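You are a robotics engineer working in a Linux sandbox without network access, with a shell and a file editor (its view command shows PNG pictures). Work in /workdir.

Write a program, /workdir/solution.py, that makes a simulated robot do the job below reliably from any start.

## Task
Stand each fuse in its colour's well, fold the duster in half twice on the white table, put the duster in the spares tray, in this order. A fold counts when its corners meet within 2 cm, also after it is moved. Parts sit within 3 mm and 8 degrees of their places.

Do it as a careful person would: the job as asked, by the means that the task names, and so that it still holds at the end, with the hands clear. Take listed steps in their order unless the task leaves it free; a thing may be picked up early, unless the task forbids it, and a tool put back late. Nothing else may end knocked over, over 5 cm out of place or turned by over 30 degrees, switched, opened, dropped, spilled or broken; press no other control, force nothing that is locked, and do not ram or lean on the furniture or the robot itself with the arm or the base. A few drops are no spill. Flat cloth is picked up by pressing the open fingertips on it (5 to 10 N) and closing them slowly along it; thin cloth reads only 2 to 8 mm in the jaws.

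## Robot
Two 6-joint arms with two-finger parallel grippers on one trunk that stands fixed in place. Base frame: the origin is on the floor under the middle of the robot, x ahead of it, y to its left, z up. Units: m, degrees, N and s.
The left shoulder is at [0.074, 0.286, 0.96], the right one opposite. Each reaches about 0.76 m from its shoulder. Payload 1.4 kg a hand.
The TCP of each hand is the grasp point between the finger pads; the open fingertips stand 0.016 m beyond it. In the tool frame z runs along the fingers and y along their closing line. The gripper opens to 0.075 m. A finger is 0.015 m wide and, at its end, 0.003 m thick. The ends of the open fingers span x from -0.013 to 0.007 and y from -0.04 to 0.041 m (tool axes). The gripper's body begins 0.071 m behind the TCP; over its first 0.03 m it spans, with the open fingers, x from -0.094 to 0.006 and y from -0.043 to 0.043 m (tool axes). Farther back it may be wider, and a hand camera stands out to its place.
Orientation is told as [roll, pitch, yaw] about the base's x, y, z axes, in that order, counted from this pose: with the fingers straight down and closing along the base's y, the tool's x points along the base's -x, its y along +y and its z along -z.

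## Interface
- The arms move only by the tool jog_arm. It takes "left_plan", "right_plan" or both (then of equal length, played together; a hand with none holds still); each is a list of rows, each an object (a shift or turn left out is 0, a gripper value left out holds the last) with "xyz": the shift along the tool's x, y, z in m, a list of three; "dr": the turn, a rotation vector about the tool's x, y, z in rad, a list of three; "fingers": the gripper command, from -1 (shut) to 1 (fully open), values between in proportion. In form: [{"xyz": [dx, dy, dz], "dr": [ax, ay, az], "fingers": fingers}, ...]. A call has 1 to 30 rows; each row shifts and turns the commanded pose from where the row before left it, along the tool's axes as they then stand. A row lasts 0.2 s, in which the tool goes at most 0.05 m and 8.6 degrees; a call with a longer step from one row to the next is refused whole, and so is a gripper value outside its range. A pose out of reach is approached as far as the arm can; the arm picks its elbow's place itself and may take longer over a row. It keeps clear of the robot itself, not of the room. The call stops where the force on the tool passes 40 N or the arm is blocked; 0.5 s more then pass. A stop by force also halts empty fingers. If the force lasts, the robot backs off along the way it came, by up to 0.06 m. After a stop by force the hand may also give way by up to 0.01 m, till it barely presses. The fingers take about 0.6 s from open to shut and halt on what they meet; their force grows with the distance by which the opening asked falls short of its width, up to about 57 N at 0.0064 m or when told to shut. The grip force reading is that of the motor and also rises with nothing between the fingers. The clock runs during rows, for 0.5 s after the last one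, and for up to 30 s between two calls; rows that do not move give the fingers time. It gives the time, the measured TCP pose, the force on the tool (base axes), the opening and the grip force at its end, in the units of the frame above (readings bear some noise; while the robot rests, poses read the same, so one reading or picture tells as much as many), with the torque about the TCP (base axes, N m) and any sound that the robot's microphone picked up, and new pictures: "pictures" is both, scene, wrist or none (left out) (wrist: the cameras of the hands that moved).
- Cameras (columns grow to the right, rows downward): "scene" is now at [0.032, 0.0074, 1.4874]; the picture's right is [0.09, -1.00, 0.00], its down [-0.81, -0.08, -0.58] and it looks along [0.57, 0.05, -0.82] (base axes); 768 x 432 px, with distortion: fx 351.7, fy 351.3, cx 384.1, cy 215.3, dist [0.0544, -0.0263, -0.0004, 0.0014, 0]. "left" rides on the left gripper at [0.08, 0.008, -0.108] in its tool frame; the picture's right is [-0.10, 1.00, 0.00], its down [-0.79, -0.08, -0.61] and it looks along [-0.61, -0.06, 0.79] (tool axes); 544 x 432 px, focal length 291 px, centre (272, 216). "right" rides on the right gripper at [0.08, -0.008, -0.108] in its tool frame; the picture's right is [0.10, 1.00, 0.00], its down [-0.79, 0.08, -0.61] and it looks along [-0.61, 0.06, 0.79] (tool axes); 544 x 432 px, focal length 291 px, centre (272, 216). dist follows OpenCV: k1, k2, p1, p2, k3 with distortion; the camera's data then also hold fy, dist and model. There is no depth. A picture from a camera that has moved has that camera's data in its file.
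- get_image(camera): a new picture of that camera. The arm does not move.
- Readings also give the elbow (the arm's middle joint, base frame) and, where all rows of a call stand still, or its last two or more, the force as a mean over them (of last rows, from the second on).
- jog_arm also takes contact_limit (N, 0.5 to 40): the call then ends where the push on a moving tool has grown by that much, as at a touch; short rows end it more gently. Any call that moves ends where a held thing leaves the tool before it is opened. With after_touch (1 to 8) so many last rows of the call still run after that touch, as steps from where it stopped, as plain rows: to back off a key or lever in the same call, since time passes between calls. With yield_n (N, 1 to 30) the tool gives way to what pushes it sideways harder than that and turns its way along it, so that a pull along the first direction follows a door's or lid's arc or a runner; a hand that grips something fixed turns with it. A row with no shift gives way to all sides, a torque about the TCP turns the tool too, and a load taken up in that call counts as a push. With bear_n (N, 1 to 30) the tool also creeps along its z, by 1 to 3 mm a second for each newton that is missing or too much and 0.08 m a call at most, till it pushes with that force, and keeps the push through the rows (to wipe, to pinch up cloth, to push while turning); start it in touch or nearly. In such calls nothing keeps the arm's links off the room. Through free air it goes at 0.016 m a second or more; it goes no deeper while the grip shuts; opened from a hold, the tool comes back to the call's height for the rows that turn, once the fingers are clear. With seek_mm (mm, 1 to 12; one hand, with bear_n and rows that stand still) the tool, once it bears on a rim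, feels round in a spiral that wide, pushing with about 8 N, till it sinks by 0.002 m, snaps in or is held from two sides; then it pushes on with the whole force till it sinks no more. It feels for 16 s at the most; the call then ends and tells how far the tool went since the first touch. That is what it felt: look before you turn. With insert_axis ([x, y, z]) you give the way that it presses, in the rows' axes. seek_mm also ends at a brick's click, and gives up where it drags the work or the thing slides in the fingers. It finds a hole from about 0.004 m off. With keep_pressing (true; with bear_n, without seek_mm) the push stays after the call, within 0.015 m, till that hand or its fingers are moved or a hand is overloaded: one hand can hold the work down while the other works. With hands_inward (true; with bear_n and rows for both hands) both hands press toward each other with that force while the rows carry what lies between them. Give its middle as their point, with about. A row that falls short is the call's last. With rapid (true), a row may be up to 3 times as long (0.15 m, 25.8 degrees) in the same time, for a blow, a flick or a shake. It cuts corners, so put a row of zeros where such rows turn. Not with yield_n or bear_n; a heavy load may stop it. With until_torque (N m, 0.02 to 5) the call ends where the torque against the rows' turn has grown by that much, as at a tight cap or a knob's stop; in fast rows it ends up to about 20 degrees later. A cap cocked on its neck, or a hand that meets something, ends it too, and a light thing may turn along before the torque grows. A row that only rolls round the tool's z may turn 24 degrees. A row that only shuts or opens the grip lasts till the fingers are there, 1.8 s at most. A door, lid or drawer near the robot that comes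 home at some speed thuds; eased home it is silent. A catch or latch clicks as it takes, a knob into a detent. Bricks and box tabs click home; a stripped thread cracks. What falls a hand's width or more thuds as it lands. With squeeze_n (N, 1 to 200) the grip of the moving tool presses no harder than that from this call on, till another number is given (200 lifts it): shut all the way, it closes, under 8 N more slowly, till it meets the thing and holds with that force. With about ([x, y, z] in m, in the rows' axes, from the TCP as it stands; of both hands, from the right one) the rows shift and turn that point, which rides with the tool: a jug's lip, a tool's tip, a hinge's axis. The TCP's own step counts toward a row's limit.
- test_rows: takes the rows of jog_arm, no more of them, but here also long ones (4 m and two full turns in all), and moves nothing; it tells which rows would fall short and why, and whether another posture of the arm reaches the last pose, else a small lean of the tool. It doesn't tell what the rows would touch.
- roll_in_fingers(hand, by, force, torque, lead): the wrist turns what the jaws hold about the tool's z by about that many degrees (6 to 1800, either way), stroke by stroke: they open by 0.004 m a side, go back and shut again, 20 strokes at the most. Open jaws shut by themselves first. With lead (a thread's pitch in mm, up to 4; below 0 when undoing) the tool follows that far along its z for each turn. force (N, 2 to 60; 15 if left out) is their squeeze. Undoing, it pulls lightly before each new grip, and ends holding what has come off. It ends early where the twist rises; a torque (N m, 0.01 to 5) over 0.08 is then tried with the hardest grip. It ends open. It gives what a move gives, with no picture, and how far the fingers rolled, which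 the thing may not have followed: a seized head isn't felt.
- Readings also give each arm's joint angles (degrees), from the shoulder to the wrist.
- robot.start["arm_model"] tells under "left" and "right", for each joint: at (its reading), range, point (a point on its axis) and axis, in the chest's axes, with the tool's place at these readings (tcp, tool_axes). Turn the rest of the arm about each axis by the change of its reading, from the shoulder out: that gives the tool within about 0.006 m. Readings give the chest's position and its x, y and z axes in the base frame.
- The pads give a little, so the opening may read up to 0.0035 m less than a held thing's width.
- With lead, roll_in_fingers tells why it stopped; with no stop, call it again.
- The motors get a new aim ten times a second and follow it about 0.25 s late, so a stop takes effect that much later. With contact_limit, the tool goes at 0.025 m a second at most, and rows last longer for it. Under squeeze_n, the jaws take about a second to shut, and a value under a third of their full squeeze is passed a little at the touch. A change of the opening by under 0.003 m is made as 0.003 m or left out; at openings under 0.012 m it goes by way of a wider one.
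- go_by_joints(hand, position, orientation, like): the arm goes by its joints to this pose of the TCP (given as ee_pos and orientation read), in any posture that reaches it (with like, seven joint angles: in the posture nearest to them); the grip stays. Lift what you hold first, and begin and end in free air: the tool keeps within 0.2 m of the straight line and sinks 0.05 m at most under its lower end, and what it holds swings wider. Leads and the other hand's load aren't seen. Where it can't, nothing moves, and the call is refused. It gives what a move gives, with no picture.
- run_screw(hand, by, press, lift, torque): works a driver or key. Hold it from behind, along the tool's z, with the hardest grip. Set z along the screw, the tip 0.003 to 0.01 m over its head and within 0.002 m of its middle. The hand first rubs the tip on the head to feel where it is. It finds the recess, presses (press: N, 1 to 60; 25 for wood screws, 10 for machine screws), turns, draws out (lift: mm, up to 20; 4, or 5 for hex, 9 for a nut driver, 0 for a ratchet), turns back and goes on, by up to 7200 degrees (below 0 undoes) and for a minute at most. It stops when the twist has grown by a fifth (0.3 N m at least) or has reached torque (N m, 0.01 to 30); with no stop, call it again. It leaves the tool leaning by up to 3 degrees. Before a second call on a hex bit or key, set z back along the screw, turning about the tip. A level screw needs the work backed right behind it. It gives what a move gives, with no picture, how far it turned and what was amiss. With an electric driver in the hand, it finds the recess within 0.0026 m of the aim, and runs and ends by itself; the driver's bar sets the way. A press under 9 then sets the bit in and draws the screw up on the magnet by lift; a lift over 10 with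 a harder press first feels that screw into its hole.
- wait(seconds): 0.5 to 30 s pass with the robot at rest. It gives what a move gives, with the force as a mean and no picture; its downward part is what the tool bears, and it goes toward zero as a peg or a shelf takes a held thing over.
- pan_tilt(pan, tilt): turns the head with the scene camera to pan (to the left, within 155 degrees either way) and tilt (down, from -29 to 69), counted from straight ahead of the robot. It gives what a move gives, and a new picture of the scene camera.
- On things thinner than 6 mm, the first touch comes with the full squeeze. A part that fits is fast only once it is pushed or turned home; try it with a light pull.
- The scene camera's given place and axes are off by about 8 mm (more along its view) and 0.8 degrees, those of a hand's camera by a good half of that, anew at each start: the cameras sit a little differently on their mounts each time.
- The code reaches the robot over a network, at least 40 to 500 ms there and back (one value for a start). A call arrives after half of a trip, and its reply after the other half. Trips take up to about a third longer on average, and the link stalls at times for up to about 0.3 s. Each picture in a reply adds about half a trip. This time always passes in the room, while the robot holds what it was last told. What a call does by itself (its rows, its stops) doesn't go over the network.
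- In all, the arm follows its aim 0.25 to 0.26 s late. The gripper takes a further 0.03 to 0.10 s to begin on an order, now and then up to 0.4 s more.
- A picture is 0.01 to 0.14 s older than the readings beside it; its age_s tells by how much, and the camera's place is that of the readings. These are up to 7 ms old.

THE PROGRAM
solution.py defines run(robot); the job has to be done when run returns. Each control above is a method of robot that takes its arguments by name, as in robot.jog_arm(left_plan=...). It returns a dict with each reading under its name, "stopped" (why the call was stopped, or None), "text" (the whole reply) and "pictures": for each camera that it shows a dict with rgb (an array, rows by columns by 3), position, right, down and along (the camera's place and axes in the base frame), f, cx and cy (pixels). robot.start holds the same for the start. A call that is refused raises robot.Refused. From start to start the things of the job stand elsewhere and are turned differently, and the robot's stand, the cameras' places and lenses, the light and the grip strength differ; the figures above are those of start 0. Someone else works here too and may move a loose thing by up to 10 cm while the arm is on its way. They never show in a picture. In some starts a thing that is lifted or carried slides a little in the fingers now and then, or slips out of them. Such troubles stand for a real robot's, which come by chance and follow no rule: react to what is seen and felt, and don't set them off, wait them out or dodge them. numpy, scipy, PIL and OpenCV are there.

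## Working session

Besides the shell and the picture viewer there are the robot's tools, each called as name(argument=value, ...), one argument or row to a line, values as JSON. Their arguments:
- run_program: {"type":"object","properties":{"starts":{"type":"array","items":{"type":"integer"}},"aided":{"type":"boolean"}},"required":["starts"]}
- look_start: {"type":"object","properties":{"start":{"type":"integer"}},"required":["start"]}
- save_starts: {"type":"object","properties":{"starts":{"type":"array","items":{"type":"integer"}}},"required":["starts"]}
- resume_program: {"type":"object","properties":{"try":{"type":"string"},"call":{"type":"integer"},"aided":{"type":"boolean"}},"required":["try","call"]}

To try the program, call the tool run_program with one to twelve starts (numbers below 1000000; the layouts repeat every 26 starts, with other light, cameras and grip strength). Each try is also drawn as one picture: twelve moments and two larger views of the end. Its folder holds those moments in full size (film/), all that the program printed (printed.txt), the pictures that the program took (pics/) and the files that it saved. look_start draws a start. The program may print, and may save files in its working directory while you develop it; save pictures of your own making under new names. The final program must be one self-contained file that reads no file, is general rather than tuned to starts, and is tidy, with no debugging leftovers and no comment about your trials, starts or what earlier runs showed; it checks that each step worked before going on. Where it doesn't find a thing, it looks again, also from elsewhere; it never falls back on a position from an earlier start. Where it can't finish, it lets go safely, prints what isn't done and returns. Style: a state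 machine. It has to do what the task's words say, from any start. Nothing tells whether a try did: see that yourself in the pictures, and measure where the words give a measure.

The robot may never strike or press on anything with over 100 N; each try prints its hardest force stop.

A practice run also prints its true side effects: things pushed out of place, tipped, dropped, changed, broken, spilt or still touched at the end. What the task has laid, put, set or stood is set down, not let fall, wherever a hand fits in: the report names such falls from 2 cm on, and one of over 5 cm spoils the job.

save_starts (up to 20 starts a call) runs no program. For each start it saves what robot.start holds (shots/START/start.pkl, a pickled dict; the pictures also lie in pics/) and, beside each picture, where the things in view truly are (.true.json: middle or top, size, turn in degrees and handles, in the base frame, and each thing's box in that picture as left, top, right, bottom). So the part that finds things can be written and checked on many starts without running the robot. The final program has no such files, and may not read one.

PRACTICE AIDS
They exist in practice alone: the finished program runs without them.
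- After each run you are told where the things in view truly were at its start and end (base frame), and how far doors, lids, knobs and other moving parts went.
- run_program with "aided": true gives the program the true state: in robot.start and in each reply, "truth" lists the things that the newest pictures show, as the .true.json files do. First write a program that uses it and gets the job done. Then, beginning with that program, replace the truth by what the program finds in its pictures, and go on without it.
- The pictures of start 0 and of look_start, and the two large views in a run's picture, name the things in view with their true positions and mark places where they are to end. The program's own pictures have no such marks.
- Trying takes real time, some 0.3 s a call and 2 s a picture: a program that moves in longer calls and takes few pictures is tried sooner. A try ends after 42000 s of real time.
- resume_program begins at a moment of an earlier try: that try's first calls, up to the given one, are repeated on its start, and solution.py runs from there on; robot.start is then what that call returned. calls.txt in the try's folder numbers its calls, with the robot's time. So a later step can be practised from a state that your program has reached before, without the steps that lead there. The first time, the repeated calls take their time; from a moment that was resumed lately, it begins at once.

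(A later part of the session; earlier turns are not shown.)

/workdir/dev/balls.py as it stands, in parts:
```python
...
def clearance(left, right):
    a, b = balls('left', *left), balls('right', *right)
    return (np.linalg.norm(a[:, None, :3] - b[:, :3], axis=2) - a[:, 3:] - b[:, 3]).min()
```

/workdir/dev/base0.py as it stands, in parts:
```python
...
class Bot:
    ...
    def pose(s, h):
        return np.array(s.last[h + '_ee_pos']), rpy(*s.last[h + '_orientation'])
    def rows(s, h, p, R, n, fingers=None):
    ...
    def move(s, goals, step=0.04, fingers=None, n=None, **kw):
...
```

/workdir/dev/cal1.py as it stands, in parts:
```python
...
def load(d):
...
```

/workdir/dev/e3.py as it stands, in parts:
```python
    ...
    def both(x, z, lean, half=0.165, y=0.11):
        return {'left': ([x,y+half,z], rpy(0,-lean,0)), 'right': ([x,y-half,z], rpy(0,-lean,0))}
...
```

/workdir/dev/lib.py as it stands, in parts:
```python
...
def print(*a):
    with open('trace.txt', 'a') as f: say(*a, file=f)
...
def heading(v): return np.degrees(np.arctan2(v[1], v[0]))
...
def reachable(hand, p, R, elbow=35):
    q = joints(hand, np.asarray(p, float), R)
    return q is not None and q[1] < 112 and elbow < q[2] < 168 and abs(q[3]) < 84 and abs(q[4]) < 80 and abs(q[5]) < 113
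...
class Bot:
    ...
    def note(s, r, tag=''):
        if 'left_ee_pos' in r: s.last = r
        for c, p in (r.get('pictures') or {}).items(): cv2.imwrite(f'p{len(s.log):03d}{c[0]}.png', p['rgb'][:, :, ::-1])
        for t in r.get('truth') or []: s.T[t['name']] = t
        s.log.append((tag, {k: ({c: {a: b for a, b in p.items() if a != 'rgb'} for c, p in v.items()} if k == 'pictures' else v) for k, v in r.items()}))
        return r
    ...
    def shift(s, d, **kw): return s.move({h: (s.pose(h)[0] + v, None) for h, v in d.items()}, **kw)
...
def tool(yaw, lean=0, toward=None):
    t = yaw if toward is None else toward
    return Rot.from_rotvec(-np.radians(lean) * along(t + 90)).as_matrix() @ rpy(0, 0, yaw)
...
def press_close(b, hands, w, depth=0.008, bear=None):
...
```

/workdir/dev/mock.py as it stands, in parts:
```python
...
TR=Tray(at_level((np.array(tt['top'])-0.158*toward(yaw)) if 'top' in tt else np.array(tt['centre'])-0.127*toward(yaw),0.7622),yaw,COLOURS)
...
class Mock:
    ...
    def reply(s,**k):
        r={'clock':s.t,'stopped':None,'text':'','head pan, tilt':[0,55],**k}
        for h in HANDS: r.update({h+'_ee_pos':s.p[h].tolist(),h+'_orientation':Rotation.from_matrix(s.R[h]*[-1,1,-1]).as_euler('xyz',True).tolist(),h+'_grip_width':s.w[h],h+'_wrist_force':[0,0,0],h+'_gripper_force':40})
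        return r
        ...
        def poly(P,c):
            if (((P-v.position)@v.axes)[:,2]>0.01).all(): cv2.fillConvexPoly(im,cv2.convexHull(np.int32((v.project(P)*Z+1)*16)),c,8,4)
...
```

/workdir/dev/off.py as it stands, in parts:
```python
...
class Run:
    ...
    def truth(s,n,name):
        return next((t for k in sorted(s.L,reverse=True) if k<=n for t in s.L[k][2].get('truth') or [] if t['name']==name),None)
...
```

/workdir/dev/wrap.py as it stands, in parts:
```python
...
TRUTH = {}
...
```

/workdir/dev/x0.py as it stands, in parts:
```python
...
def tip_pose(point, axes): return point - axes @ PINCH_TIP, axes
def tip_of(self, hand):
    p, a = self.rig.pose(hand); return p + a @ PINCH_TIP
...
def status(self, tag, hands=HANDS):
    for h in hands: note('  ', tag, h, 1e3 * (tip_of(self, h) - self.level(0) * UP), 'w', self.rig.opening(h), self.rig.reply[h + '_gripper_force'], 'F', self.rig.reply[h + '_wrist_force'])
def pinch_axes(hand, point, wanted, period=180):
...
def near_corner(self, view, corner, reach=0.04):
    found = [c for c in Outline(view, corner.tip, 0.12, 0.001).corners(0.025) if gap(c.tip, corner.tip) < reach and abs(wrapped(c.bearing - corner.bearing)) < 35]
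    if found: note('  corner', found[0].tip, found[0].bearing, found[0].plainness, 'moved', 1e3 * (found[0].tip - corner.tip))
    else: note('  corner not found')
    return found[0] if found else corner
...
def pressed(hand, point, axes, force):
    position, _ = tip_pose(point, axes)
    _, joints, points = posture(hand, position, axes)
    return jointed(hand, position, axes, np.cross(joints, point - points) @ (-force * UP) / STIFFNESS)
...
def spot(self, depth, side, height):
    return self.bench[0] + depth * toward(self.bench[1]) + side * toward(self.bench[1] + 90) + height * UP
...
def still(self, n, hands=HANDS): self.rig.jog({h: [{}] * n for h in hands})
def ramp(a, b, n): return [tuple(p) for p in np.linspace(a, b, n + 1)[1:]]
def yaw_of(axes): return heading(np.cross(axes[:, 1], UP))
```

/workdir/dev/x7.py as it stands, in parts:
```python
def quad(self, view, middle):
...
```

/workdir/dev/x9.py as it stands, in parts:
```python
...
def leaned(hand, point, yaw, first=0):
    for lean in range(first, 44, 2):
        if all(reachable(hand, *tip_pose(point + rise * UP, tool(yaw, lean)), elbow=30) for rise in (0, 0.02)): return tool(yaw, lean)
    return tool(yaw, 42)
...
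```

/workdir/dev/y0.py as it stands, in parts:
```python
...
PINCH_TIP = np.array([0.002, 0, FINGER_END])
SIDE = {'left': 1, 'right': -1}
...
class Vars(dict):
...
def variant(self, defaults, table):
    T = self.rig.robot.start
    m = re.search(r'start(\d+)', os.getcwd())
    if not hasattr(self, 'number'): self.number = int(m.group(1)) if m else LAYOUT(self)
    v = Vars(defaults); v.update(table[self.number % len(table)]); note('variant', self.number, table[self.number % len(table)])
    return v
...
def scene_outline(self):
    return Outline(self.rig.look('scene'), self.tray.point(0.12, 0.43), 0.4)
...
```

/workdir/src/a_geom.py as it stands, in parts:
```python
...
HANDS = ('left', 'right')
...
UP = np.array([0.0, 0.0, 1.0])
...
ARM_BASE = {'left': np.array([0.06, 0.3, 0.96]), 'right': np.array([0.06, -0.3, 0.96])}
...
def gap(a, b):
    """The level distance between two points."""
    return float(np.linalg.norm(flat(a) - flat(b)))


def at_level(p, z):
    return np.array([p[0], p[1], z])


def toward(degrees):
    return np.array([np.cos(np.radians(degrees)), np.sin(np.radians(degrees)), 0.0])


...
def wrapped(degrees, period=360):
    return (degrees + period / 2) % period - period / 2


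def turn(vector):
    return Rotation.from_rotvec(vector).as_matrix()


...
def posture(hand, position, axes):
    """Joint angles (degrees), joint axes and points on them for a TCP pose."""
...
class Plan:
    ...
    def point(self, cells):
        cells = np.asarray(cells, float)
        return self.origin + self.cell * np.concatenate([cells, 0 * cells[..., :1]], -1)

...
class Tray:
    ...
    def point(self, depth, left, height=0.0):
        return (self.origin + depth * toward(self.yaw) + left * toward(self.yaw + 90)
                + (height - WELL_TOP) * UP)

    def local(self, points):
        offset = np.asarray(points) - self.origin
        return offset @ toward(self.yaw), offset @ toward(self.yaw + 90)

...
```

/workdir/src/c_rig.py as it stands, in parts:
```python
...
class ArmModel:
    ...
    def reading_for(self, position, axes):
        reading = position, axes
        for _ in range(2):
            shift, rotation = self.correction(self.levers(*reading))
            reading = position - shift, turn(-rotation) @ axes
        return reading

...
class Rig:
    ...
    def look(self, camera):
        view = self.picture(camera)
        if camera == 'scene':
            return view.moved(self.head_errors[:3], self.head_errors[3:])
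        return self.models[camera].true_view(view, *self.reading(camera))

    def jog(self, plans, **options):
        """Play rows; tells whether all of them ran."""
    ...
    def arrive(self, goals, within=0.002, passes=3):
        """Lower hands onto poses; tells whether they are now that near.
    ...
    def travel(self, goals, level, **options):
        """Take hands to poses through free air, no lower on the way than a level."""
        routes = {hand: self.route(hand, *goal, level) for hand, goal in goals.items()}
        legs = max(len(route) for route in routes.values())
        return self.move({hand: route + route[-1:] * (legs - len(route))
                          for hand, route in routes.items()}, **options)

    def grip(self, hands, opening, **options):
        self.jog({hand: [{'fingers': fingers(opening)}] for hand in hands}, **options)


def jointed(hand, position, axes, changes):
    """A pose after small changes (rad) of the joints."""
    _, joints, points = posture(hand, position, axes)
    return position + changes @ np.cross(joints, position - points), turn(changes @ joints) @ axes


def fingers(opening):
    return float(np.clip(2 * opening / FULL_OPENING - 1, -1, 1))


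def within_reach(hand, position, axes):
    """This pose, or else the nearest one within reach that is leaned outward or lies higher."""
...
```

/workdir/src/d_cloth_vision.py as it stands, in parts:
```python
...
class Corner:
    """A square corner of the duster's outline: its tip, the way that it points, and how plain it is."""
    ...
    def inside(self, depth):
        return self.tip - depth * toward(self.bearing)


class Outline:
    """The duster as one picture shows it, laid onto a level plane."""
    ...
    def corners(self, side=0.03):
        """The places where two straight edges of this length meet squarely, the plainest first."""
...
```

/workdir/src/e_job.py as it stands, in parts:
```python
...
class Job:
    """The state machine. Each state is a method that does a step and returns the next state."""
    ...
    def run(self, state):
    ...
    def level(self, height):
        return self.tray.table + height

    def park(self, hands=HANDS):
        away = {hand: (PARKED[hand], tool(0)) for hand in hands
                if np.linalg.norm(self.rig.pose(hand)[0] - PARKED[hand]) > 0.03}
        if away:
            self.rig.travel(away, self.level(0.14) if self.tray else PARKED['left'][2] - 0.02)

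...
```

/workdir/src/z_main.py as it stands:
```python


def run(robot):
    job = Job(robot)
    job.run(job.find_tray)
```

```bash
cd /workdir && cat > dev/y2.py <<'E'
LAYER = 0.002
def VV(self):
    if not hasattr(self, 'V'): self.V = dict(variant(self, DEFAULTS, TABLE))
    return Vars(self.V)
def survey_fuses(self): return self.survey_duster
def set_bench(self):
    best = []
    for x, y, yaw in itertools.product(np.arange(0.31, 0.45, 0.005), np.arange(0.17, 0.3, 0.01), range(0, 16, 2)):
        origin = np.array([x, y, self.tray.table])
        ends = origin + np.outer([-0.185, 0.185], toward(yaw + 90))
        if (ends[:, 0].min() > 0.3 and self.tray.local(ends)[0].min() > -0.137 + 0.035
                and self.tray.clearance(ends[0] + np.outer([0, 0.18, 0.3], toward(yaw))).min() > 0.05):
            best.append((x + 0.5 * y + 0.001 * yaw, x, y, yaw))
    _, x, y, yaw = min(best); self.bench = np.array([x, y, self.tray.table]), yaw; note('bench', self.bench)
def pinned(pin, out, axes, width, layers, less=1.0, cap=15):
    span = width + 0.0046
    rot = turn(np.radians(np.clip(np.degrees(np.arcsin(min(1, LAYER * layers / span))) - less, 0, cap)) * np.cross(UP, out))
    return pin + rot @ out * span / 2, rot @ axes
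def pinch(self, grasps, layers, opening=0.05, force=7, less=1.0):
    """grasps: hand -> (pin on the table, out, axes). Gives the pins' heights as felt."""
    rig = self.rig
    pins = {h: g[0] + layers * LAYER * UP for h, g in grasps.items()}
    def at(h, w): return pinned(pins[h], *grasps[h][1:], w, layers, less)
    goals = {h: tip_pose(at(h, opening)[0] + 0.016 * UP, at(h, opening)[1]) for h in grasps}
    rig.move({h: [g] for h, g in goals.items()}, step=0.02); rig.arrive(goals, passes=2)
    rig.move({h: [tip_pose(*at(h, opening)), pressed(h, *at(h, opening), force)] for h in grasps}, step=0.006, onward=True)
    for _ in range(3):
        off = {h: tip_of(self, h) - at(h, opening)[0] for h in grasps}; status(self, 'pressed', grasps); note('     off', {h: np.round(1e3 * o, 1) for h, o in off.items()})
        if max(abs(o[2]) for o in off.values()) < 0.003: break
        for h in grasps: pins[h] = pins[h] + off[h][2] * UP
        rig.move({h: [pressed(h, *at(h, opening), force)] for h in grasps}, step=0.006, onward=True)
    widths = np.linspace(opening, 0.015, 1 + round((opening - 0.015) / 0.005))[1:]
    plans = {}
    for h in grasps:
        poses = [rig.aim[h][0]] + [rig.models[h].reading_for(*pressed(h, *at(h, w), force)) for w in [*widths, 0.004]]
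        plans[h] = [dict(row, fingers=fingers(w)) for row, w in zip(rig.rows(h, poses), [*widths, 0])]
    rig.jog(plans)
    for h in grasps:
        if rig.reply[h + '_gripper_force'] < 30: rig.grip([h], 0)
    status(self, 'closed', grasps); note('     off', {h: np.round(1e3 * (tip_of(self, h) - at(h, 0.004)[0]), 1) for h in grasps})
    return {h: pins[h][2] + off[h][2] * (abs(off[h][2]) < 0.003) - layers * LAYER for h in grasps}
def corner_grasp(hand, corner, yaw=None, depth=0.045):
    pin = corner.inside(depth)
    if yaw is None: yaw = min((wrapped(corner.bearing + s) for s in (90, -90)), key=lambda y: abs(y - heading(pin - ARM_BASE[hand])))
    out = toward(yaw + 90) * np.sign(toward(yaw + 90) @ toward(corner.bearing))
    far = max((pin, pin + 0.027 * out), key=lambda p: gap(p, ARM_BASE[hand]))
    return pin, out, leaned(hand, far, yaw)
def hover(self, grasps, opening=0.05, height=0.06):
    self.rig.travel({h: within_reach(h, *tip_pose(pin + 0.027 * out + height * UP, axes)) for h, (pin, out, axes) in grasps.items()}, self.level(height + 0.04), opening=opening)
def survey_duster(self):
    rig = self.rig; V = VV(self); self.park(); set_bench(self)
    cs = scene_outline(self).corners()[:2]; truth(self)
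    cs = dict(zip(HANDS, sorted(cs, key=lambda c: -c.tip[1]))); turned = {}
    for depth, opening in ((0.024, 0.05), (0.03, 0.05), (0.016, 0.04), (0.02, 0.06)):
        axes = {h: pinch_axes(h, c.inside(depth), c.bearing - 90 * (h == 'left'), 90 if h == 'right' else 360) for h, c in cs.items()}
        rig.travel({h: within_reach(h, *tip_pose(c.inside(depth) + 0.06 * UP, axes[h])) for h, c in cs.items()}, self.level(0.12), opening=opening)
        cs = {h: near_corner(self, rig.look(h), c) for h, c in cs.items()}
        points = {h: c.inside(depth) for h, c in cs.items()}
        press_close(self, points, axes, opening, 7, passes=1)
        rig.move({h: [within_reach(h, *tip_pose(p + 0.025 * UP, axes[h]))] for h, p in points.items()}, step=0.012, onward=True)
        for h in list(cs):
            if rig.opening(h) > 0.0012: turned[h] = yaw_of(axes[h]) + wrapped(self.bench[1] + 45 * SIDE[h] - cs.pop(h).bearing)
        if not cs: break
    else: return None
    self.yaws = {h: float(np.clip(y, -110, 125)) for h, y in turned.items()}; note('yaws', turned)
    return self.spread
def spread(self):
    rig, yaws = self.rig, self.yaws
    mid = {h: (yaws[h] + yaw_of(rig.pose(h)[1])) / 2 for h in HANDS}
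    both(self, [(0.16, 0.16, 0.13)], 0, mid, step=0.03)
    both(self, [(0.12, 0.30, 0.15), (0.06, 0.39, 0.16), (0.0, 0.39, 0.16)], 0, yaws, step=0.03)
    still(self, 3); rig.look('scene'); truth(self, 'hang')
    both(self, [(0.01, 0.35)] + ramp((0.01, 0.35), (0.30, 0.08), 6) + [(0.32, 0.03)], 0.162, yaws, step=0.022)
    rig.jog({h: [{'fingers': fingers(0.06)}] for h in HANDS})
    rig.move({h: [within_reach(h, rig.pose(h)[0] + 0.06 * UP, rig.pose(h)[1])] for h in HANDS}, step=0.02)
    self.park()
    return self.first
def first(self):
    rig = self.rig; V = VV(self)
    o = scene_outline(self); truth(self, 'flat'); b, c = quad(self, o)
    cs = {}
    for h in HANDS:
        near = [k for k in o.corners() if gap(k.tip, c['n' + h[0]]) < 0.02]
        cs[h] = near[0] if near else Corner(c['n' + h[0]], b + 135 * SIDE[h]); note('  scene corner', h, bool(near), cs[h].tip, cs[h].bearing)
    self.felt, self.off = {}, {}
    for less in (V.less, V.less + 1, V.less - 1):
        grasp = lambda: {h: corner_grasp(h, k, wrapped(k.bearing - 90 * SIDE[h])) for h, k in cs.items()}
        hover(self, grasp())
        cs = {h: near_corner(self, rig.look(h), k) for h, k in cs.items()}
        for h in cs: self.off[h] = cs[h].tip - np.array(TRUTH['duster']['own_corners'][h == 'right'])
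        note('  seen - true', {h: np.round(1e3 * o, 1) for h, o in self.off.items()})
        grasps = grasp(); self.felt.update(pinch(self, grasps, 1, less=less))
        rig.move({h: [within_reach(h, *tip_pose(g[0] + 0.025 * UP, g[2]))] for h, g in grasps.items()}, step=0.012, onward=True); status(self, 'lifted', grasps)
        for h in grasps: rig.look(h)
        cs = {h: k for h, k in cs.items() if rig.opening(h) < 0.0012}
        if not cs: return self.fold1
def fold1(self):
    rig = self.rig; V = VV(self); b = self.bench[1]; yaws = {h: b + 45 * s for h, s in SIDE.items()}
    both(self, [(0.03, 0.15), (0.02, 0.3), (-0.01, 0.385)], 0.15, yaws, step=0.03)
    still(self, 3); rig.look('scene'); truth(self, 'hang')
    both(self, [(0.0, 0.35)] + ramp((0.0, 0.35), (0.29, 0.1), 6), 0.152, yaws, step=0.022)
    rig.look('scene'); truth(self, 'laid')
    both(self, [(0.24, 0.125), (0.185, 0.135), (0.13, 0.11), (0.085, 0.075)], 0.152, yaws, step=0.016)
    cs = {h: near_corner(self, rig.look(h), Corner(spot(self, 0, 0.185 * s, 0), b + 135 * s), 0.06) for h, s in SIDE.items()}; truth(self, 'over')
    def goal(h, z=0): return within_reach(h, *tip_pose(at_level(cs[h].tip, self.felt[h] + V.z + z) - V.ahead * toward(b + 135 * SIDE[h]), tool(yaws[h])))
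    rig.move({h: [goal(h, 0.012)] for h in HANDS}, step=0.012); rig.arrive({h: goal(h) for h in HANDS}, passes=2); status(self, 'aimed')
    rig.look('left'); rig.look('right'); truth(self, 'aimed')
    if V.pin:
        plans = {}; widths = [0.014, 0.025, 0.036, 0.047, 0.058]
        for h in HANDS:
            p, a = goal(h); out = toward(b + 135 * SIDE[h]); pin = at_level(p + a @ PINCH_TIP, self.felt[h] + 0.004) - 0.003 * out; a = turn(np.radians(-4) * np.cross(UP, out)) @ a
            poses = [rig.aim[h][0]] + [rig.models[h].reading_for(*pressed(h, pin + (w / 2 + 0.002) * (out + 0.07 * UP), a, 3)) for w in [0.002, 0.002, *widths]]
            plans[h] = [dict(row, fingers=fingers(w)) for row, w in zip(rig.rows(h, poses), [0, 0, *widths])]
        rig.jog(plans)
    else: rig.jog({h: [{'fingers': fingers(V.wide)}] for h in HANDS})
    rig.move({h: [within_reach(h, rig.pose(h)[0] + z * UP + s * toward(b + 135 * SIDE[h]), rig.pose(h)[1]) for s, z in ((0.004, 0.015), (0.012, 0.06))] for h in HANDS}, step=0.012, onward=True)
    rig.look('left'); rig.look('right'); truth(self, 'released')
    self.park()
    return self.second
def second(self):
    rig = self.rig; V = VV(self)
    o = scene_outline(self); truth(self, 'FOLD1'); b, c = quad(self, o); self.b = b = heading(c['nl'] - c['nr']) - 90
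    f, l = toward(b), toward(b + 90); k = Corner(c['nr'], b - 135); h = 'right'
    for less in (V.less2, V.less2 - 1, V.less2 + 1):
        hover(self, {h: corner_grasp(h, k, b - 45)})
        k = Corner(near_corner(self, rig.look(h), k).tip, b - 135)
        g = corner_grasp(h, k, b - 45); self.felt.update(pinch(self, {h: g}, 2, less=less)); rig.look(h); truth(self, 'stack pinched')
        if rig.opening(h) > 0.003: break
        rig.move({h: [tip_pose(g[0] + 0.012 * UP, g[2])]}, step=0.01, onward=True); rig.grip([h], 0.075); rig.shift(h, 0.05 * UP)
    else: return None
    self.R = g[0]
    rig.move({h: [tip_pose(at_level(g[0], self.felt[h] + 0.008), tool(b - 45, 24, b + 45))]}, step=0.01, onward=True)
    h = 'left'; pin = k.tip + 0.15 * f + 0.025 * l; axes = leaned(h, pin + 0.03 * f, b - 90, 34)
    rig.travel({h: within_reach(h, *tip_pose(pin + 0.03 * f + 0.05 * l + 0.06 * UP, axes))}, self.level(0.1), opening=0.05)
    own = Outline(rig.look(h), pin, 0.12, 0.001); u, v = (own.rim - k.tip) @ f, (own.rim - k.tip) @ l
    crease = u[(v > 0.02) & (v < 0.07)].max(); note('  crease', crease, 'right edge', v[(u > 0.09) & (u < 0.12)].min())
    self.L = pin = k.tip + (crease - 0.032) * f + 0.025 * l
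    note('  clearance', clearance(tip_pose(pin, axes), rig.pose('right')))
    self.felt.update(pinch(self, {h: (pin, f, axes)}, 2, force=5, less=2)); rig.look(h); truth(self, 'crease pinched')
    return self.fold2 if rig.opening(h) > 0.0012 else None
def fold2(self):
    rig = self.rig; V = VV(self); b = self.b; f, l = toward(b), toward(b + 90)
    def poses(s, z, share, d=0):
        p = {'right': within_reach('right', *tip_pose(self.R + s * l + z * UP + d * f, tool(b - 45 + 90 * share, 24 + 12 * share, b + 45))),
             'left': within_reach('left', *tip_pose(self.L + s * l + z * UP + d * f, tool(b - 90, 34)))}
        note('     clearance', round(s, 3), round(1e3 * clearance(p['left'], p['right']))); return p
    def go(path, **kw):
        ps = [poses(*p) for p in path]; rig.move({h: [p[h] for p in ps] for h in HANDS}, **kw); status(self, 'moved')
    go([(0, 0.03, 0.1), (0, 0.1, 0.3), (0, 0.16, 0.5)], step=0.014, onward=True); view = rig.look('scene'); truth(self, 'up')
    fixed = np.mean([TRUTH['duster']['own_corners'][i] for i in (0, 3)], 0) + self.off['right']
    span = (fixed - self.R) @ l; note('  span', span)
    go([(span - 0.185, 0.15, 0.55), (span - 0.13, 0.125, 0.8), (span - 0.085, 0.085, 1)], step=0.014)
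    h = 'right'; k = near_corner(self, rig.look(h), Corner(at_level(fixed, self.tray.table), b + 135), 0.06); rig.look('left'); truth(self, 'over')
    goal = k.tip - V.ahead2 * toward(b + 135) - self.R
    go([(goal @ l, V.z2 + 0.015, 1, goal @ f)], step=0.012)
    rig.arrive(poses(goal @ l, V.z2, 1, goal @ f), passes=2); status(self, 'aimed'); rig.look('left'); rig.look('right'); truth(self, 'aimed')
    rig.grip(['left'], 0.05); rig.shift('left', 0.06 * UP + 0.04 * l, step=0.015)
    rig.grip(['right'], 0.075); rig.shift('right', 0.06 * UP + 0.015 * toward(b + 135), step=0.012)
    rig.look('left'); rig.look('right'); truth(self, 'released'); self.park()
    return self.third
for f in (survey_fuses, survey_duster, spread, first, fold1, second, fold2): setattr(Job, f.__name__, f)
DEFAULTS = dict(less=1.0, less2=1.0, z=0.012, ahead=0.042, wide=0.075, z2=0.02, ahead2=0.038)
TABLE = [dict(), dict(z=0.02, less2=0.3), dict(z=0.032, z2=0.03), dict(pin=True, less2=0.3, z2=0.03)]
E
python dev/build.py extra=ytr,y0,balls,y2 && cat dev/mock.py | head -40
```

```text
1572 lines
"""Kinematic mock with a crude renderer: smoke test of solution.py (fuse part)."""
import sys,os,json,pickle
os.makedirs('/tmp/mock',exist_ok=True); os.chdir('/tmp/mock'); os.system('rm -f *')
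exec(open('/workdir/solution.py').read())
S=int(sys.argv[1]); st=pickle.load(open(f'/workdir/shots/{S}/start.pkl','rb'))
T={t['name']:t for c in ('left','right','scene') for t in json.load(open(f'/workdir/shots/{S}/pics/000_{c}.true.json'))['things']}
tt=T['spares tray']; yaw=tt['yaw']+90
TR=Tray(at_level((np.array(tt['top'])-0.158*toward(yaw)) if 'top' in tt else np.array(tt['centre'])-0.127*toward(yaw),0.7622),yaw,COLOURS)
RGB=dict(green=(60,170,80),red=(210,55,55),blue=(65,110,230),yellow=(235,200,40),white=(235,235,235))
class Mock:
    class Refused(Exception): pass
    def __init__(s):
        s.p={h:np.array(st[h+'_ee_pos']) for h in HANDS}; s.R={h:axes_of(*st[h+'_orientation']) for h in HANDS}; s.w={h:0.075 for h in HANDS}; s.t=0; s.held=None; s.c={h:(s.p[h],s.R[h]) for h in HANDS}; s.a={}
        s.cam={h:((np.array(st['pictures'][h]['position'])-s.p[h])@s.R[h], s.R[h].T@View(st['pictures'][h]).axes) for h in HANDS}
        s.F={c:Fuse(c,T[c+' spare fuse']['centre']) for c in COLOURS}; s.start=s.reply()
    def reply(s,**k):
        r={'clock':s.t,'stopped':None,'text':'','head pan, tilt':[0,55],**k}
        for h in HANDS: r.update({h+'_ee_pos':s.p[h].tolist(),h+'_orientation':Rotation.from_matrix(s.R[h]*[-1,1,-1]).as_euler('xyz',True).tolist(),h+'_grip_width':s.w[h],h+'_wrist_force':[0,0,0],h+'_gripper_force':40})
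        return r
    def pan_tilt(s,**k): return s.reply()
    def wait(s,**k): return s.reply()
    def jog_arm(s,**k):
        for h in HANDS:
            rows=k.get(h+'_plan',[]); assert len(rows)<=30
            for row in rows:
                d,w=np.array(row.get('xyz',[0,0,0])),np.array(row.get('dr',[0,0,0])); assert np.linalg.norm(d)<=0.05 and np.linalg.norm(w)<0.15
                cp,cR=s.c[h]; s.c[h]=cp+cR@d,cR@turn(w); s.t+=0.2; q=np.radians(posture(h,*s.c[h])[0])
                s.a[h]=np.clip(s.a.get(h,q),q-1.15*Rig.PLAY,q+1.15*Rig.PLAY); s.p[h],s.R[h]=jointed(h,*s.c[h],s.a[h]-q)
                if not reachable(h,s.p[h],s.R[h],20): note('   unreachable',h,s.p[h],posture(h,s.p[h],s.R[h])[0].round())
                if 'fingers' in row:
                    s.w[h]=(row['fingers']+1)*0.0375
                    near=[f for f in s.F.values() if np.linalg.norm(f.top-s.p[h])<0.03]
                    if h=='right':
                        if s.w[h]<0.022 and near: f=near[0]; s.w[h]=0.021; s.held=(f.colour,(f.middle-s.p[h])@s.R[h],f.axis@s.R[h])
                        elif s.held: s.F[s.held[0]]=Fuse(s.held[0],at_level(s.F[s.held[0]].middle,0.773)); s.held=None
                if h=='right' and s.held: s.F[s.held[0]]=Fuse(s.held[0],s.p[h]+s.R[h]@s.held[1],s.R[h]@s.held[2])
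        return s.reply()
    def get_image(s,camera):
        pic=dict(st['pictures'][camera])
        if camera!='scene':
```

```bash
cd /workdir && sed -n 40,70p dev/mock.py; python - <<'E'
import json
t=[t for t in json.load(open('/workdir/shots/1/pics/000_scene.true.json'))['things'] if t['name']=='duster'][0]; print(t)
E
```

```text
        if camera!='scene':
            A=s.R[camera]@s.cam[camera][1]; pic.update(position=s.p[camera]+s.R[camera]@s.cam[camera][0],right=A[:,0],down=A[:,1],along=A[:,2])
        v=View(pic); Z=3; im=np.full((v.rgb.shape[0]*Z,v.rgb.shape[1]*Z,3),185,np.uint8)
        def poly(P,c):
            if (((P-v.position)@v.axes)[:,2]>0.01).all(): cv2.fillConvexPoly(im,cv2.convexHull(np.int32((v.project(P)*Z+1)*16)),c,8,4)
        poly(np.array([TR.point(a,b,WELL_TOP) for a in (-.033,.287) for b in (-.128,.128)]),(65,65,72))
        for c in COLOURS: poly(TR.well(c)+circle(RING_RADIUS)[0],RGB[c]); poly(TR.well(c)+circle(WELL_RADIUS)[0],(20,20,20))
        for f in sorted(s.F.values(),key=lambda f:-np.linalg.norm(f.middle-v.position)):
            sp=f.spokes(v,np.linspace(0,6.283,30)); low=max(-0.029,0.7622-f.middle[2]) if TR.clearance(f.middle)<0 else -0.029
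            for a,b,c in ((-0.029,-0.017,(120,)*3),(-0.017,0.017,RGB[f.colour]),(0.017,0.029,(120,)*3),(0.029,0.029,(150,)*3)):
                if b>low: poly(np.concatenate([f.middle+z*f.axis+FUSE_RADIUS*sp for z in (max(a,low),b)]),c)
            poly(f.top+FUSE_DOT*sp,RGB[f.colour])
        if camera!='scene':
            for side in (-1,1): poly(s.p[camera]+np.array([[.0046,side*(s.w[camera]/2+.0023),.0158],[0.0046,side*s.w[camera]/2,-.05],[0.0046,side*(s.w[camera]/2+.03),-.05]])@s.R[camera].T,(35,35,35))
        pic['rgb']=cv2.resize(im,None,fx=1/Z,fy=1/Z,interpolation=cv2.INTER_AREA)
        return s.reply(pictures={camera:pic})
t=time.time(); run(Mock()); print('time',time.time()-t)
{'name': 'duster', 'centre': [0.469, 0.184, 0.762], 'corners': [[0.573, 0.306, 0.741], [0.362, 0.224, 0.741], [0.453, 0.082, 0.741], [0.57, 0.092, 0.756]], 'top_z': 0.818, 'own_corners': [[0.407, 0.269, 0.741], [0.392, 0.139, 0.768], [0.453, 0.082, 0.741], [0.573, 0.306, 0.741]], 'lies_open': 0.29, 'box': [281, 166, 351, 234]}
```

```bash
cd /workdir && python - <<'E'
s=open('dev/mock.py').read()
s=s.replace("        if camera!='scene':\n            for side in","        if CLOTH:\n            P=cloth(); poly(P,(235,130,40)); TRUTH['duster']=dict(own_corners=P,top_z=0.75)\n        if camera!='scene':\n            for side in")
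s=s.replace("                if h=='right' and s.held:","                if CLOTH and s.w[h]<0.004: s.w[h]=0.004\n                if h=='right' and s.held:")
s=s.replace("t=time.time(); run(Mock())","""CLOTH=len(sys.argv)>2
_init=Job.__init__
def init(self,robot): global JOB; JOB=self; _init(self,robot)
Job.__init__=init
def cloth():
    states=[l.split()[1] for l in open('states.txt')]
    def rect(d,r,l): o,b=JOB.bench if isinstance(JOB.bench,tuple) else (JOB.bench.origin,JOB.bench.yaw); return np.array([o+x*toward(b)+y*toward(b+90) for x,y in ((0,l),(0,r),(d,r),(d,l))])
    if any(x in states for x in ('third',)): return rect(0.18,-0.09,0.085)
    if any(x in states for x in ('fold2',)): return rect(0.18,-0.09,0.085)[[0,2,1,0]] if 0 else rect(0.18,-0.09,0.085)
    if any(x in states for x in ('second',)): return rect(0.18,-0.185,0.185)
    if any(x in states for x in ('first',)): return rect(0.37,-0.185,0.185)
    o=TR.point(0.13,0.51); return np.array([o+0.11*toward(a) for a in (60,150,240,330)])
t=time.time(); run(Mock())""")
open('dev/mock.py','w').write(s)
E
python dev/mock.py 1 c; grep -v "pic\|arrive\|off \|TRUTH" /tmp/mock/trace.txt | cut -c1-170 | awk '/unreachable/{n++; if(n%6!=1) next} {print}' | head -70
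```

```text
CRASH ValueError('zero-size array to reduction operation maximum which has no identity')
time 2.575580358505249
#0 t=0 find_tray
#3 t=7 calibrate
calibrated 0.3843 (5, 3, 4, 4, 5, 5, 5, 5, 4, 5) [0.4182 -0.344 0.763] 9.169
#28 t=38 survey_fuses
#28 t=38 survey_duster
variant 1 {z: 0.02, less2: 0.3}
bench ([0.31 0.17 0.7408], 0)
  axes left -30 0 wanted -29.4
  axes right 60 32 wanted 149.3
  corner [0.5233 0.2747 0.7408] 60.26 0.942 moved [3.6 0.9 0]
  corner [0.3726 0.2304 0.7408] 150.5 0.949 moved [1.9 -3.1 0]
   pressed (left, [498.2 253.5 -20.9], w, 50, Fz, 0, tilt, -1.7) (right, [380.6 197.6 -43.8], w, 50, Fz, 0, tilt, 0.3)
   aim [511.4 253.8 740.8] [393.4 218.6 740.8]
   closed (left, [498.2 253.5 -20.9], w, 4, Fz, 0, tilt, -1.7) (right, [380.6 197.6 -43.8], w, 4, Fz, 0, tilt, 0.3)
yaws {left: -45.26, right: 224.5}
#37 t=62 spread
   moved (left, [470.2 300 160.1], w, 4, Fz, 0, tilt, -0) (right, [473.9 44.2 160.4], w, 4, Fz, 0, tilt, -15.7)
   moved (left, [319 331.2 393.1], w, 4, Fz, 0, tilt, 24.7) (right, [315.1 16.2 393.3], w, 4, Fz, 0, tilt, -30.6)
   moved (left, [634.7 332.9 31.2], w, 4, Fz, 0, tilt, 14.8) (right, [638.5 12.7 35.3], w, 4, Fz, 0, tilt, -32)
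#45 t=93 first
quad 0 0.3705 0.3705 0.1372
  scene corner left True [0.3081 0.3521 0.7408] 135
  scene corner right True [0.3096 -0.0169 0.7408] -135
  lean left 45 0
  lean right -45 0
  corner [0.3161 0.3561 0.7408] 135 1 moved [8 4 0]
  corner [0.3116 -0.0159 0.7408] -135 1 moved [2 1 0]
  seen - true {left: [], right: [[[1.6 -370.9 0] [1.6 -0.9 0] [-368.4 -0.9 0] [-368.4 -370.9 0]]]}
  lean left 45 0
  lean right -45 0
   pressed (left, [314.9 343.5 -8.2], w, 50, Fz, 0, tilt, 0.9) (right, [317.1 -17 -15.7], w, 50, Fz, 0, tilt, -1.9)
   pressed (left, [314.8 343.5 -17.8], w, 50, Fz, 0, tilt, 0.9) (right, [316.7 -17.3 -32.7], w, 50, Fz, 0, tilt, -1.9)
   pressed (left, [314.8 343.5 -27.2], w, 50, Fz, 0, tilt, 0.9) (right, [316.3 -17.5 -49.4], w, 50, Fz, 0, tilt, -1.8)
   closed (left, [327.1 330 -40.2], w, 4, Fz, 0, tilt, -9.1) (right, [328 -4.5 -70.9], w, 4, Fz, 0, tilt, 8.6)
   lifted (left, [341.8 323 21.2], w, 4, Fz, 0, tilt, 0.4) (right, [342.9 15.3 23.7], w, 4, Fz, 0, tilt, -0.1)
#60 t=119 fold1
   moved (left, [308.6 320.4 386.2], w, 4, Fz, 0, tilt, -19.8) (right, [305.7 26.5 385.9], w, 4, Fz, 0, tilt, 27.5)
   moved (left, [605 322.8 103.1], w, 4, Fz, 0, tilt, -10.7) (right, [607.3 24.3 106.6], w, 4, Fz, 0, tilt, 31.2)
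   moved (left, [398.2 321.4 74], w, 4, Fz, 0, tilt, -0.4) (right, [394.3 17.4 73.6], w, 4, Fz, 0, tilt, -0.2)
  corner [0.314 0.355 0.7408] 135 1 moved [4 0 0]
  corner [0.311 -0.016 0.7408] -135 1 moved [1 -1 0]
   aimed (left, [345.8 325.7 -9.3], w, 4, Fz, 0, tilt, -0.3) (right, [341 13.5 -31], w, 4, Fz, 0, tilt, 0)
#78 t=160 second
quad 0 0.1815 0.369 0.06682
  lean right -45 0
  corner [0.3121 -0.0159 0.7408] -135 1 moved [1 1 0]
  lean right -45 0
   pressed (right, [317.3 -17.2 -15.6], w, 50, Fz, 0, tilt, 0.8)
   pressed (right, [316.6 -17.8 -32.9], w, 50, Fz, 0, tilt, 0.8)
   pressed (right, [316.3 -18 -49.9], w, 50, Fz, 0, tilt, 0.8)
   closed (right, [328.5 -5.3 -70.7], w, 4, Fz, 0, tilt, 11)
  lean left -90 34
Traceback (most recent call last):
  File "<string>", line 1554, in run
  File "<string>", line 866, in run
  File "<string>", line 1551, in g
  File "<string>", line 1482, in second
ValueError: zero-size array to reduction operation maximum which has no identity
```

```bash
cd /workdir && python - <<'E'
s=open('dev/mock.py').read()
s=s.replace("                if not reachable(h,s.p[h]","""                tip=s.p[h]+s.R[h]@[0.002,0,0.016]
                if tip[2]<0.741:
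                    _,J,P=posture(h,s.p[h],s.R[h]); lever=np.cross(J,tip-P)@UP; dq=lever/np.array([80,80,80,40,10,10.]); s.p[h],s.R[h]=jointed(h,s.p[h],s.R[h],dq*(0.741-tip[2])/(dq@lever))
                if not reachable(h,s.p[h]""")
s=s.replace("dict(own_corners=P,","dict(own_corners=P.tolist(),")
open('dev/mock.py','w').write(s)
E
python dev/mock.py 1 c; grep -v "pic\|arrive\|off \|TRUTH" /tmp/mock/trace.txt | cut -c1-170 | awk '/unreachable/{n++; if(n%6!=1) next} {print}' | sed -n '/second/,$p' | head -50
```

```text
CRASH ValueError('zero-size array to reduction operation maximum which has no identity')
time 2.5645711421966553
#76 t=153 second
quad 0 0.1815 0.369 0.06682
  lean right -45 0
  corner [0.3121 -0.0159 0.7408] -135 1 moved [1 1 0]
  lean right -45 0
   pressed (right, [325 -1.4 2.3], w, 50, Fz, 0, tilt, 4.1)
   closed (right, [341.3 15.7 2.6], w, 4, Fz, 0, tilt, 15.1)
  lean left -90 34
Traceback (most recent call last):
  File "<string>", line 1554, in run
  File "<string>", line 866, in run
  File "<string>", line 1551, in g
  File "<string>", line 1482, in second
ValueError: zero-size array to reduction operation maximum which has no identity
```

```bash
cd /workdir && python - <<'E'
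s=open('dev/mock.py').read()
s=s.replace("poly(P,(235,130,40));","[poly(np.array([P[0]+(P[1]-P[0])*(i+a)/8+(P[3]-P[0])*(j+b)/8 for a in (0,1) for b in (0,1)]),(235,130,40)) for i in range(8) for j in range(8)];")
open('dev/mock.py','w').write(s)
E
python dev/mock.py 1 c; grep -v "pic\|arrive\|off \|TRUTH" /tmp/mock/trace.txt | cut -c1-170 | awk '/unreachable/{n++; if(n%6!=1) next} {print}' | sed -n '/second/,$p' | head -50; grep -c unreach /tmp/mock/trace.txt
```

```text
Not done: stand the fuses in their wells; fold the duster twice; put the duster in the tray
time 2.992222309112549
#76 t=153 second
quad 0 0.18 0.369 0.06667
  lean right -45 0
  corner [0.3121 -0.0159 0.7408] -135 1 moved [1 1 0]
  lean right -45 0
   pressed (right, [325 -1.4 2.3], w, 50, Fz, 0, tilt, 4.1)
   closed (right, [341.3 15.7 2.6], w, 4, Fz, 0, tilt, 15.1)
  lean left -90 34
  crease 0.1782 right edge -0.007877
  clearance 0.02596
   pressed (left, [488.6 7.3 4.5], w, 50, Fz, 0, tilt, -1.8)
   closed (left, [464.4 7.9 4.4], w, 4, Fz, 0, tilt, -14.7)
#92 t=171 fold2
     clearance 0 18
     clearance 0 5
     clearance 0 8
   moved (left, [458.6 9.4 158.2], w, 4, Fz, 0, tilt, -0) (right, [343.2 16 157.9], w, 4, Fz, 0, tilt, 20.7)
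  span 0.2378
     clearance 0.053 12
     clearance 0.108 15
     clearance 0.153 20
   moved (left, [457.9 162.2 87.2], w, 4, Fz, 0, tilt, 0.2) (right, [343.1 168.4 86.6], w, 4, Fz, 0, tilt, -0)
  corner not found
     clearance 0.211 26
   moved (left, [542.7 221 34.3], w, 4, Fz, 0, tilt, -0) (right, [429.5 229.1 36.2], w, 4, Fz, 0, tilt, 0.6)
     clearance 0.211 26
   aimed (left, [543.4 220.6 20.8], w, 4, Fz, 0, tilt, -0) (right, [430.5 228.8 21.9], w, 4, Fz, 0, tilt, 0.6)
#109 t=205 third
quad 0 0.18 0.1755 0.03157
0
```

```bash
cd /workdir && sed -i "s/24 + 12 \* share, b + 45/24 + 10 * min(1, 4 * share), b + 45/; s/d \* f, tool(b - 90, 34)))}/d * f, turn(np.radians(10) * l) @ tool(b - 90, 34)))}/; s/own_corners'\]\[h == 'right'\]/own_corners'][int(h == 'right')]/" dev/y2.py && python dev/build.py extra=ytr,y0,balls,y2 && for s in 1 23 8; do python dev/mock.py $s c >/dev/null; grep "bench\|clearance\|OUT\|Trace" /tmp/mock/trace.txt | tr '\n' ' ' | tr -s ' '; grep -c unreach /tmp/mock/trace.txt; done
```

```text
1572 lines
bench ([0.31 0.17 0.7408], 0) clearance 0.02596 clearance 0 41 clearance 0 38 clearance 0 38 clearance 0.053 41 clearance 0.108 37 clearance 0.153 39 clearance 0.211 45 clearance 0.211 45 6
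bench ([0.35 0.17 0.7417], 8) clearance 0.02598 clearance 0 40 clearance 0 38 clearance 0 32 clearance 0.053 40 clearance 0.108 37 clearance 0.153 39 clearance 0.211 44 clearance 0.211 52 4
bench ([0.31 0.21 0.7414], 2) clearance 0.02691 clearance 0 42 clearance 0 40 clearance 0 40 clearance 0.053 42 clearance 0.108 39 clearance 0.153 41 clearance 0.211 57 clearance 0.211 64 6
```

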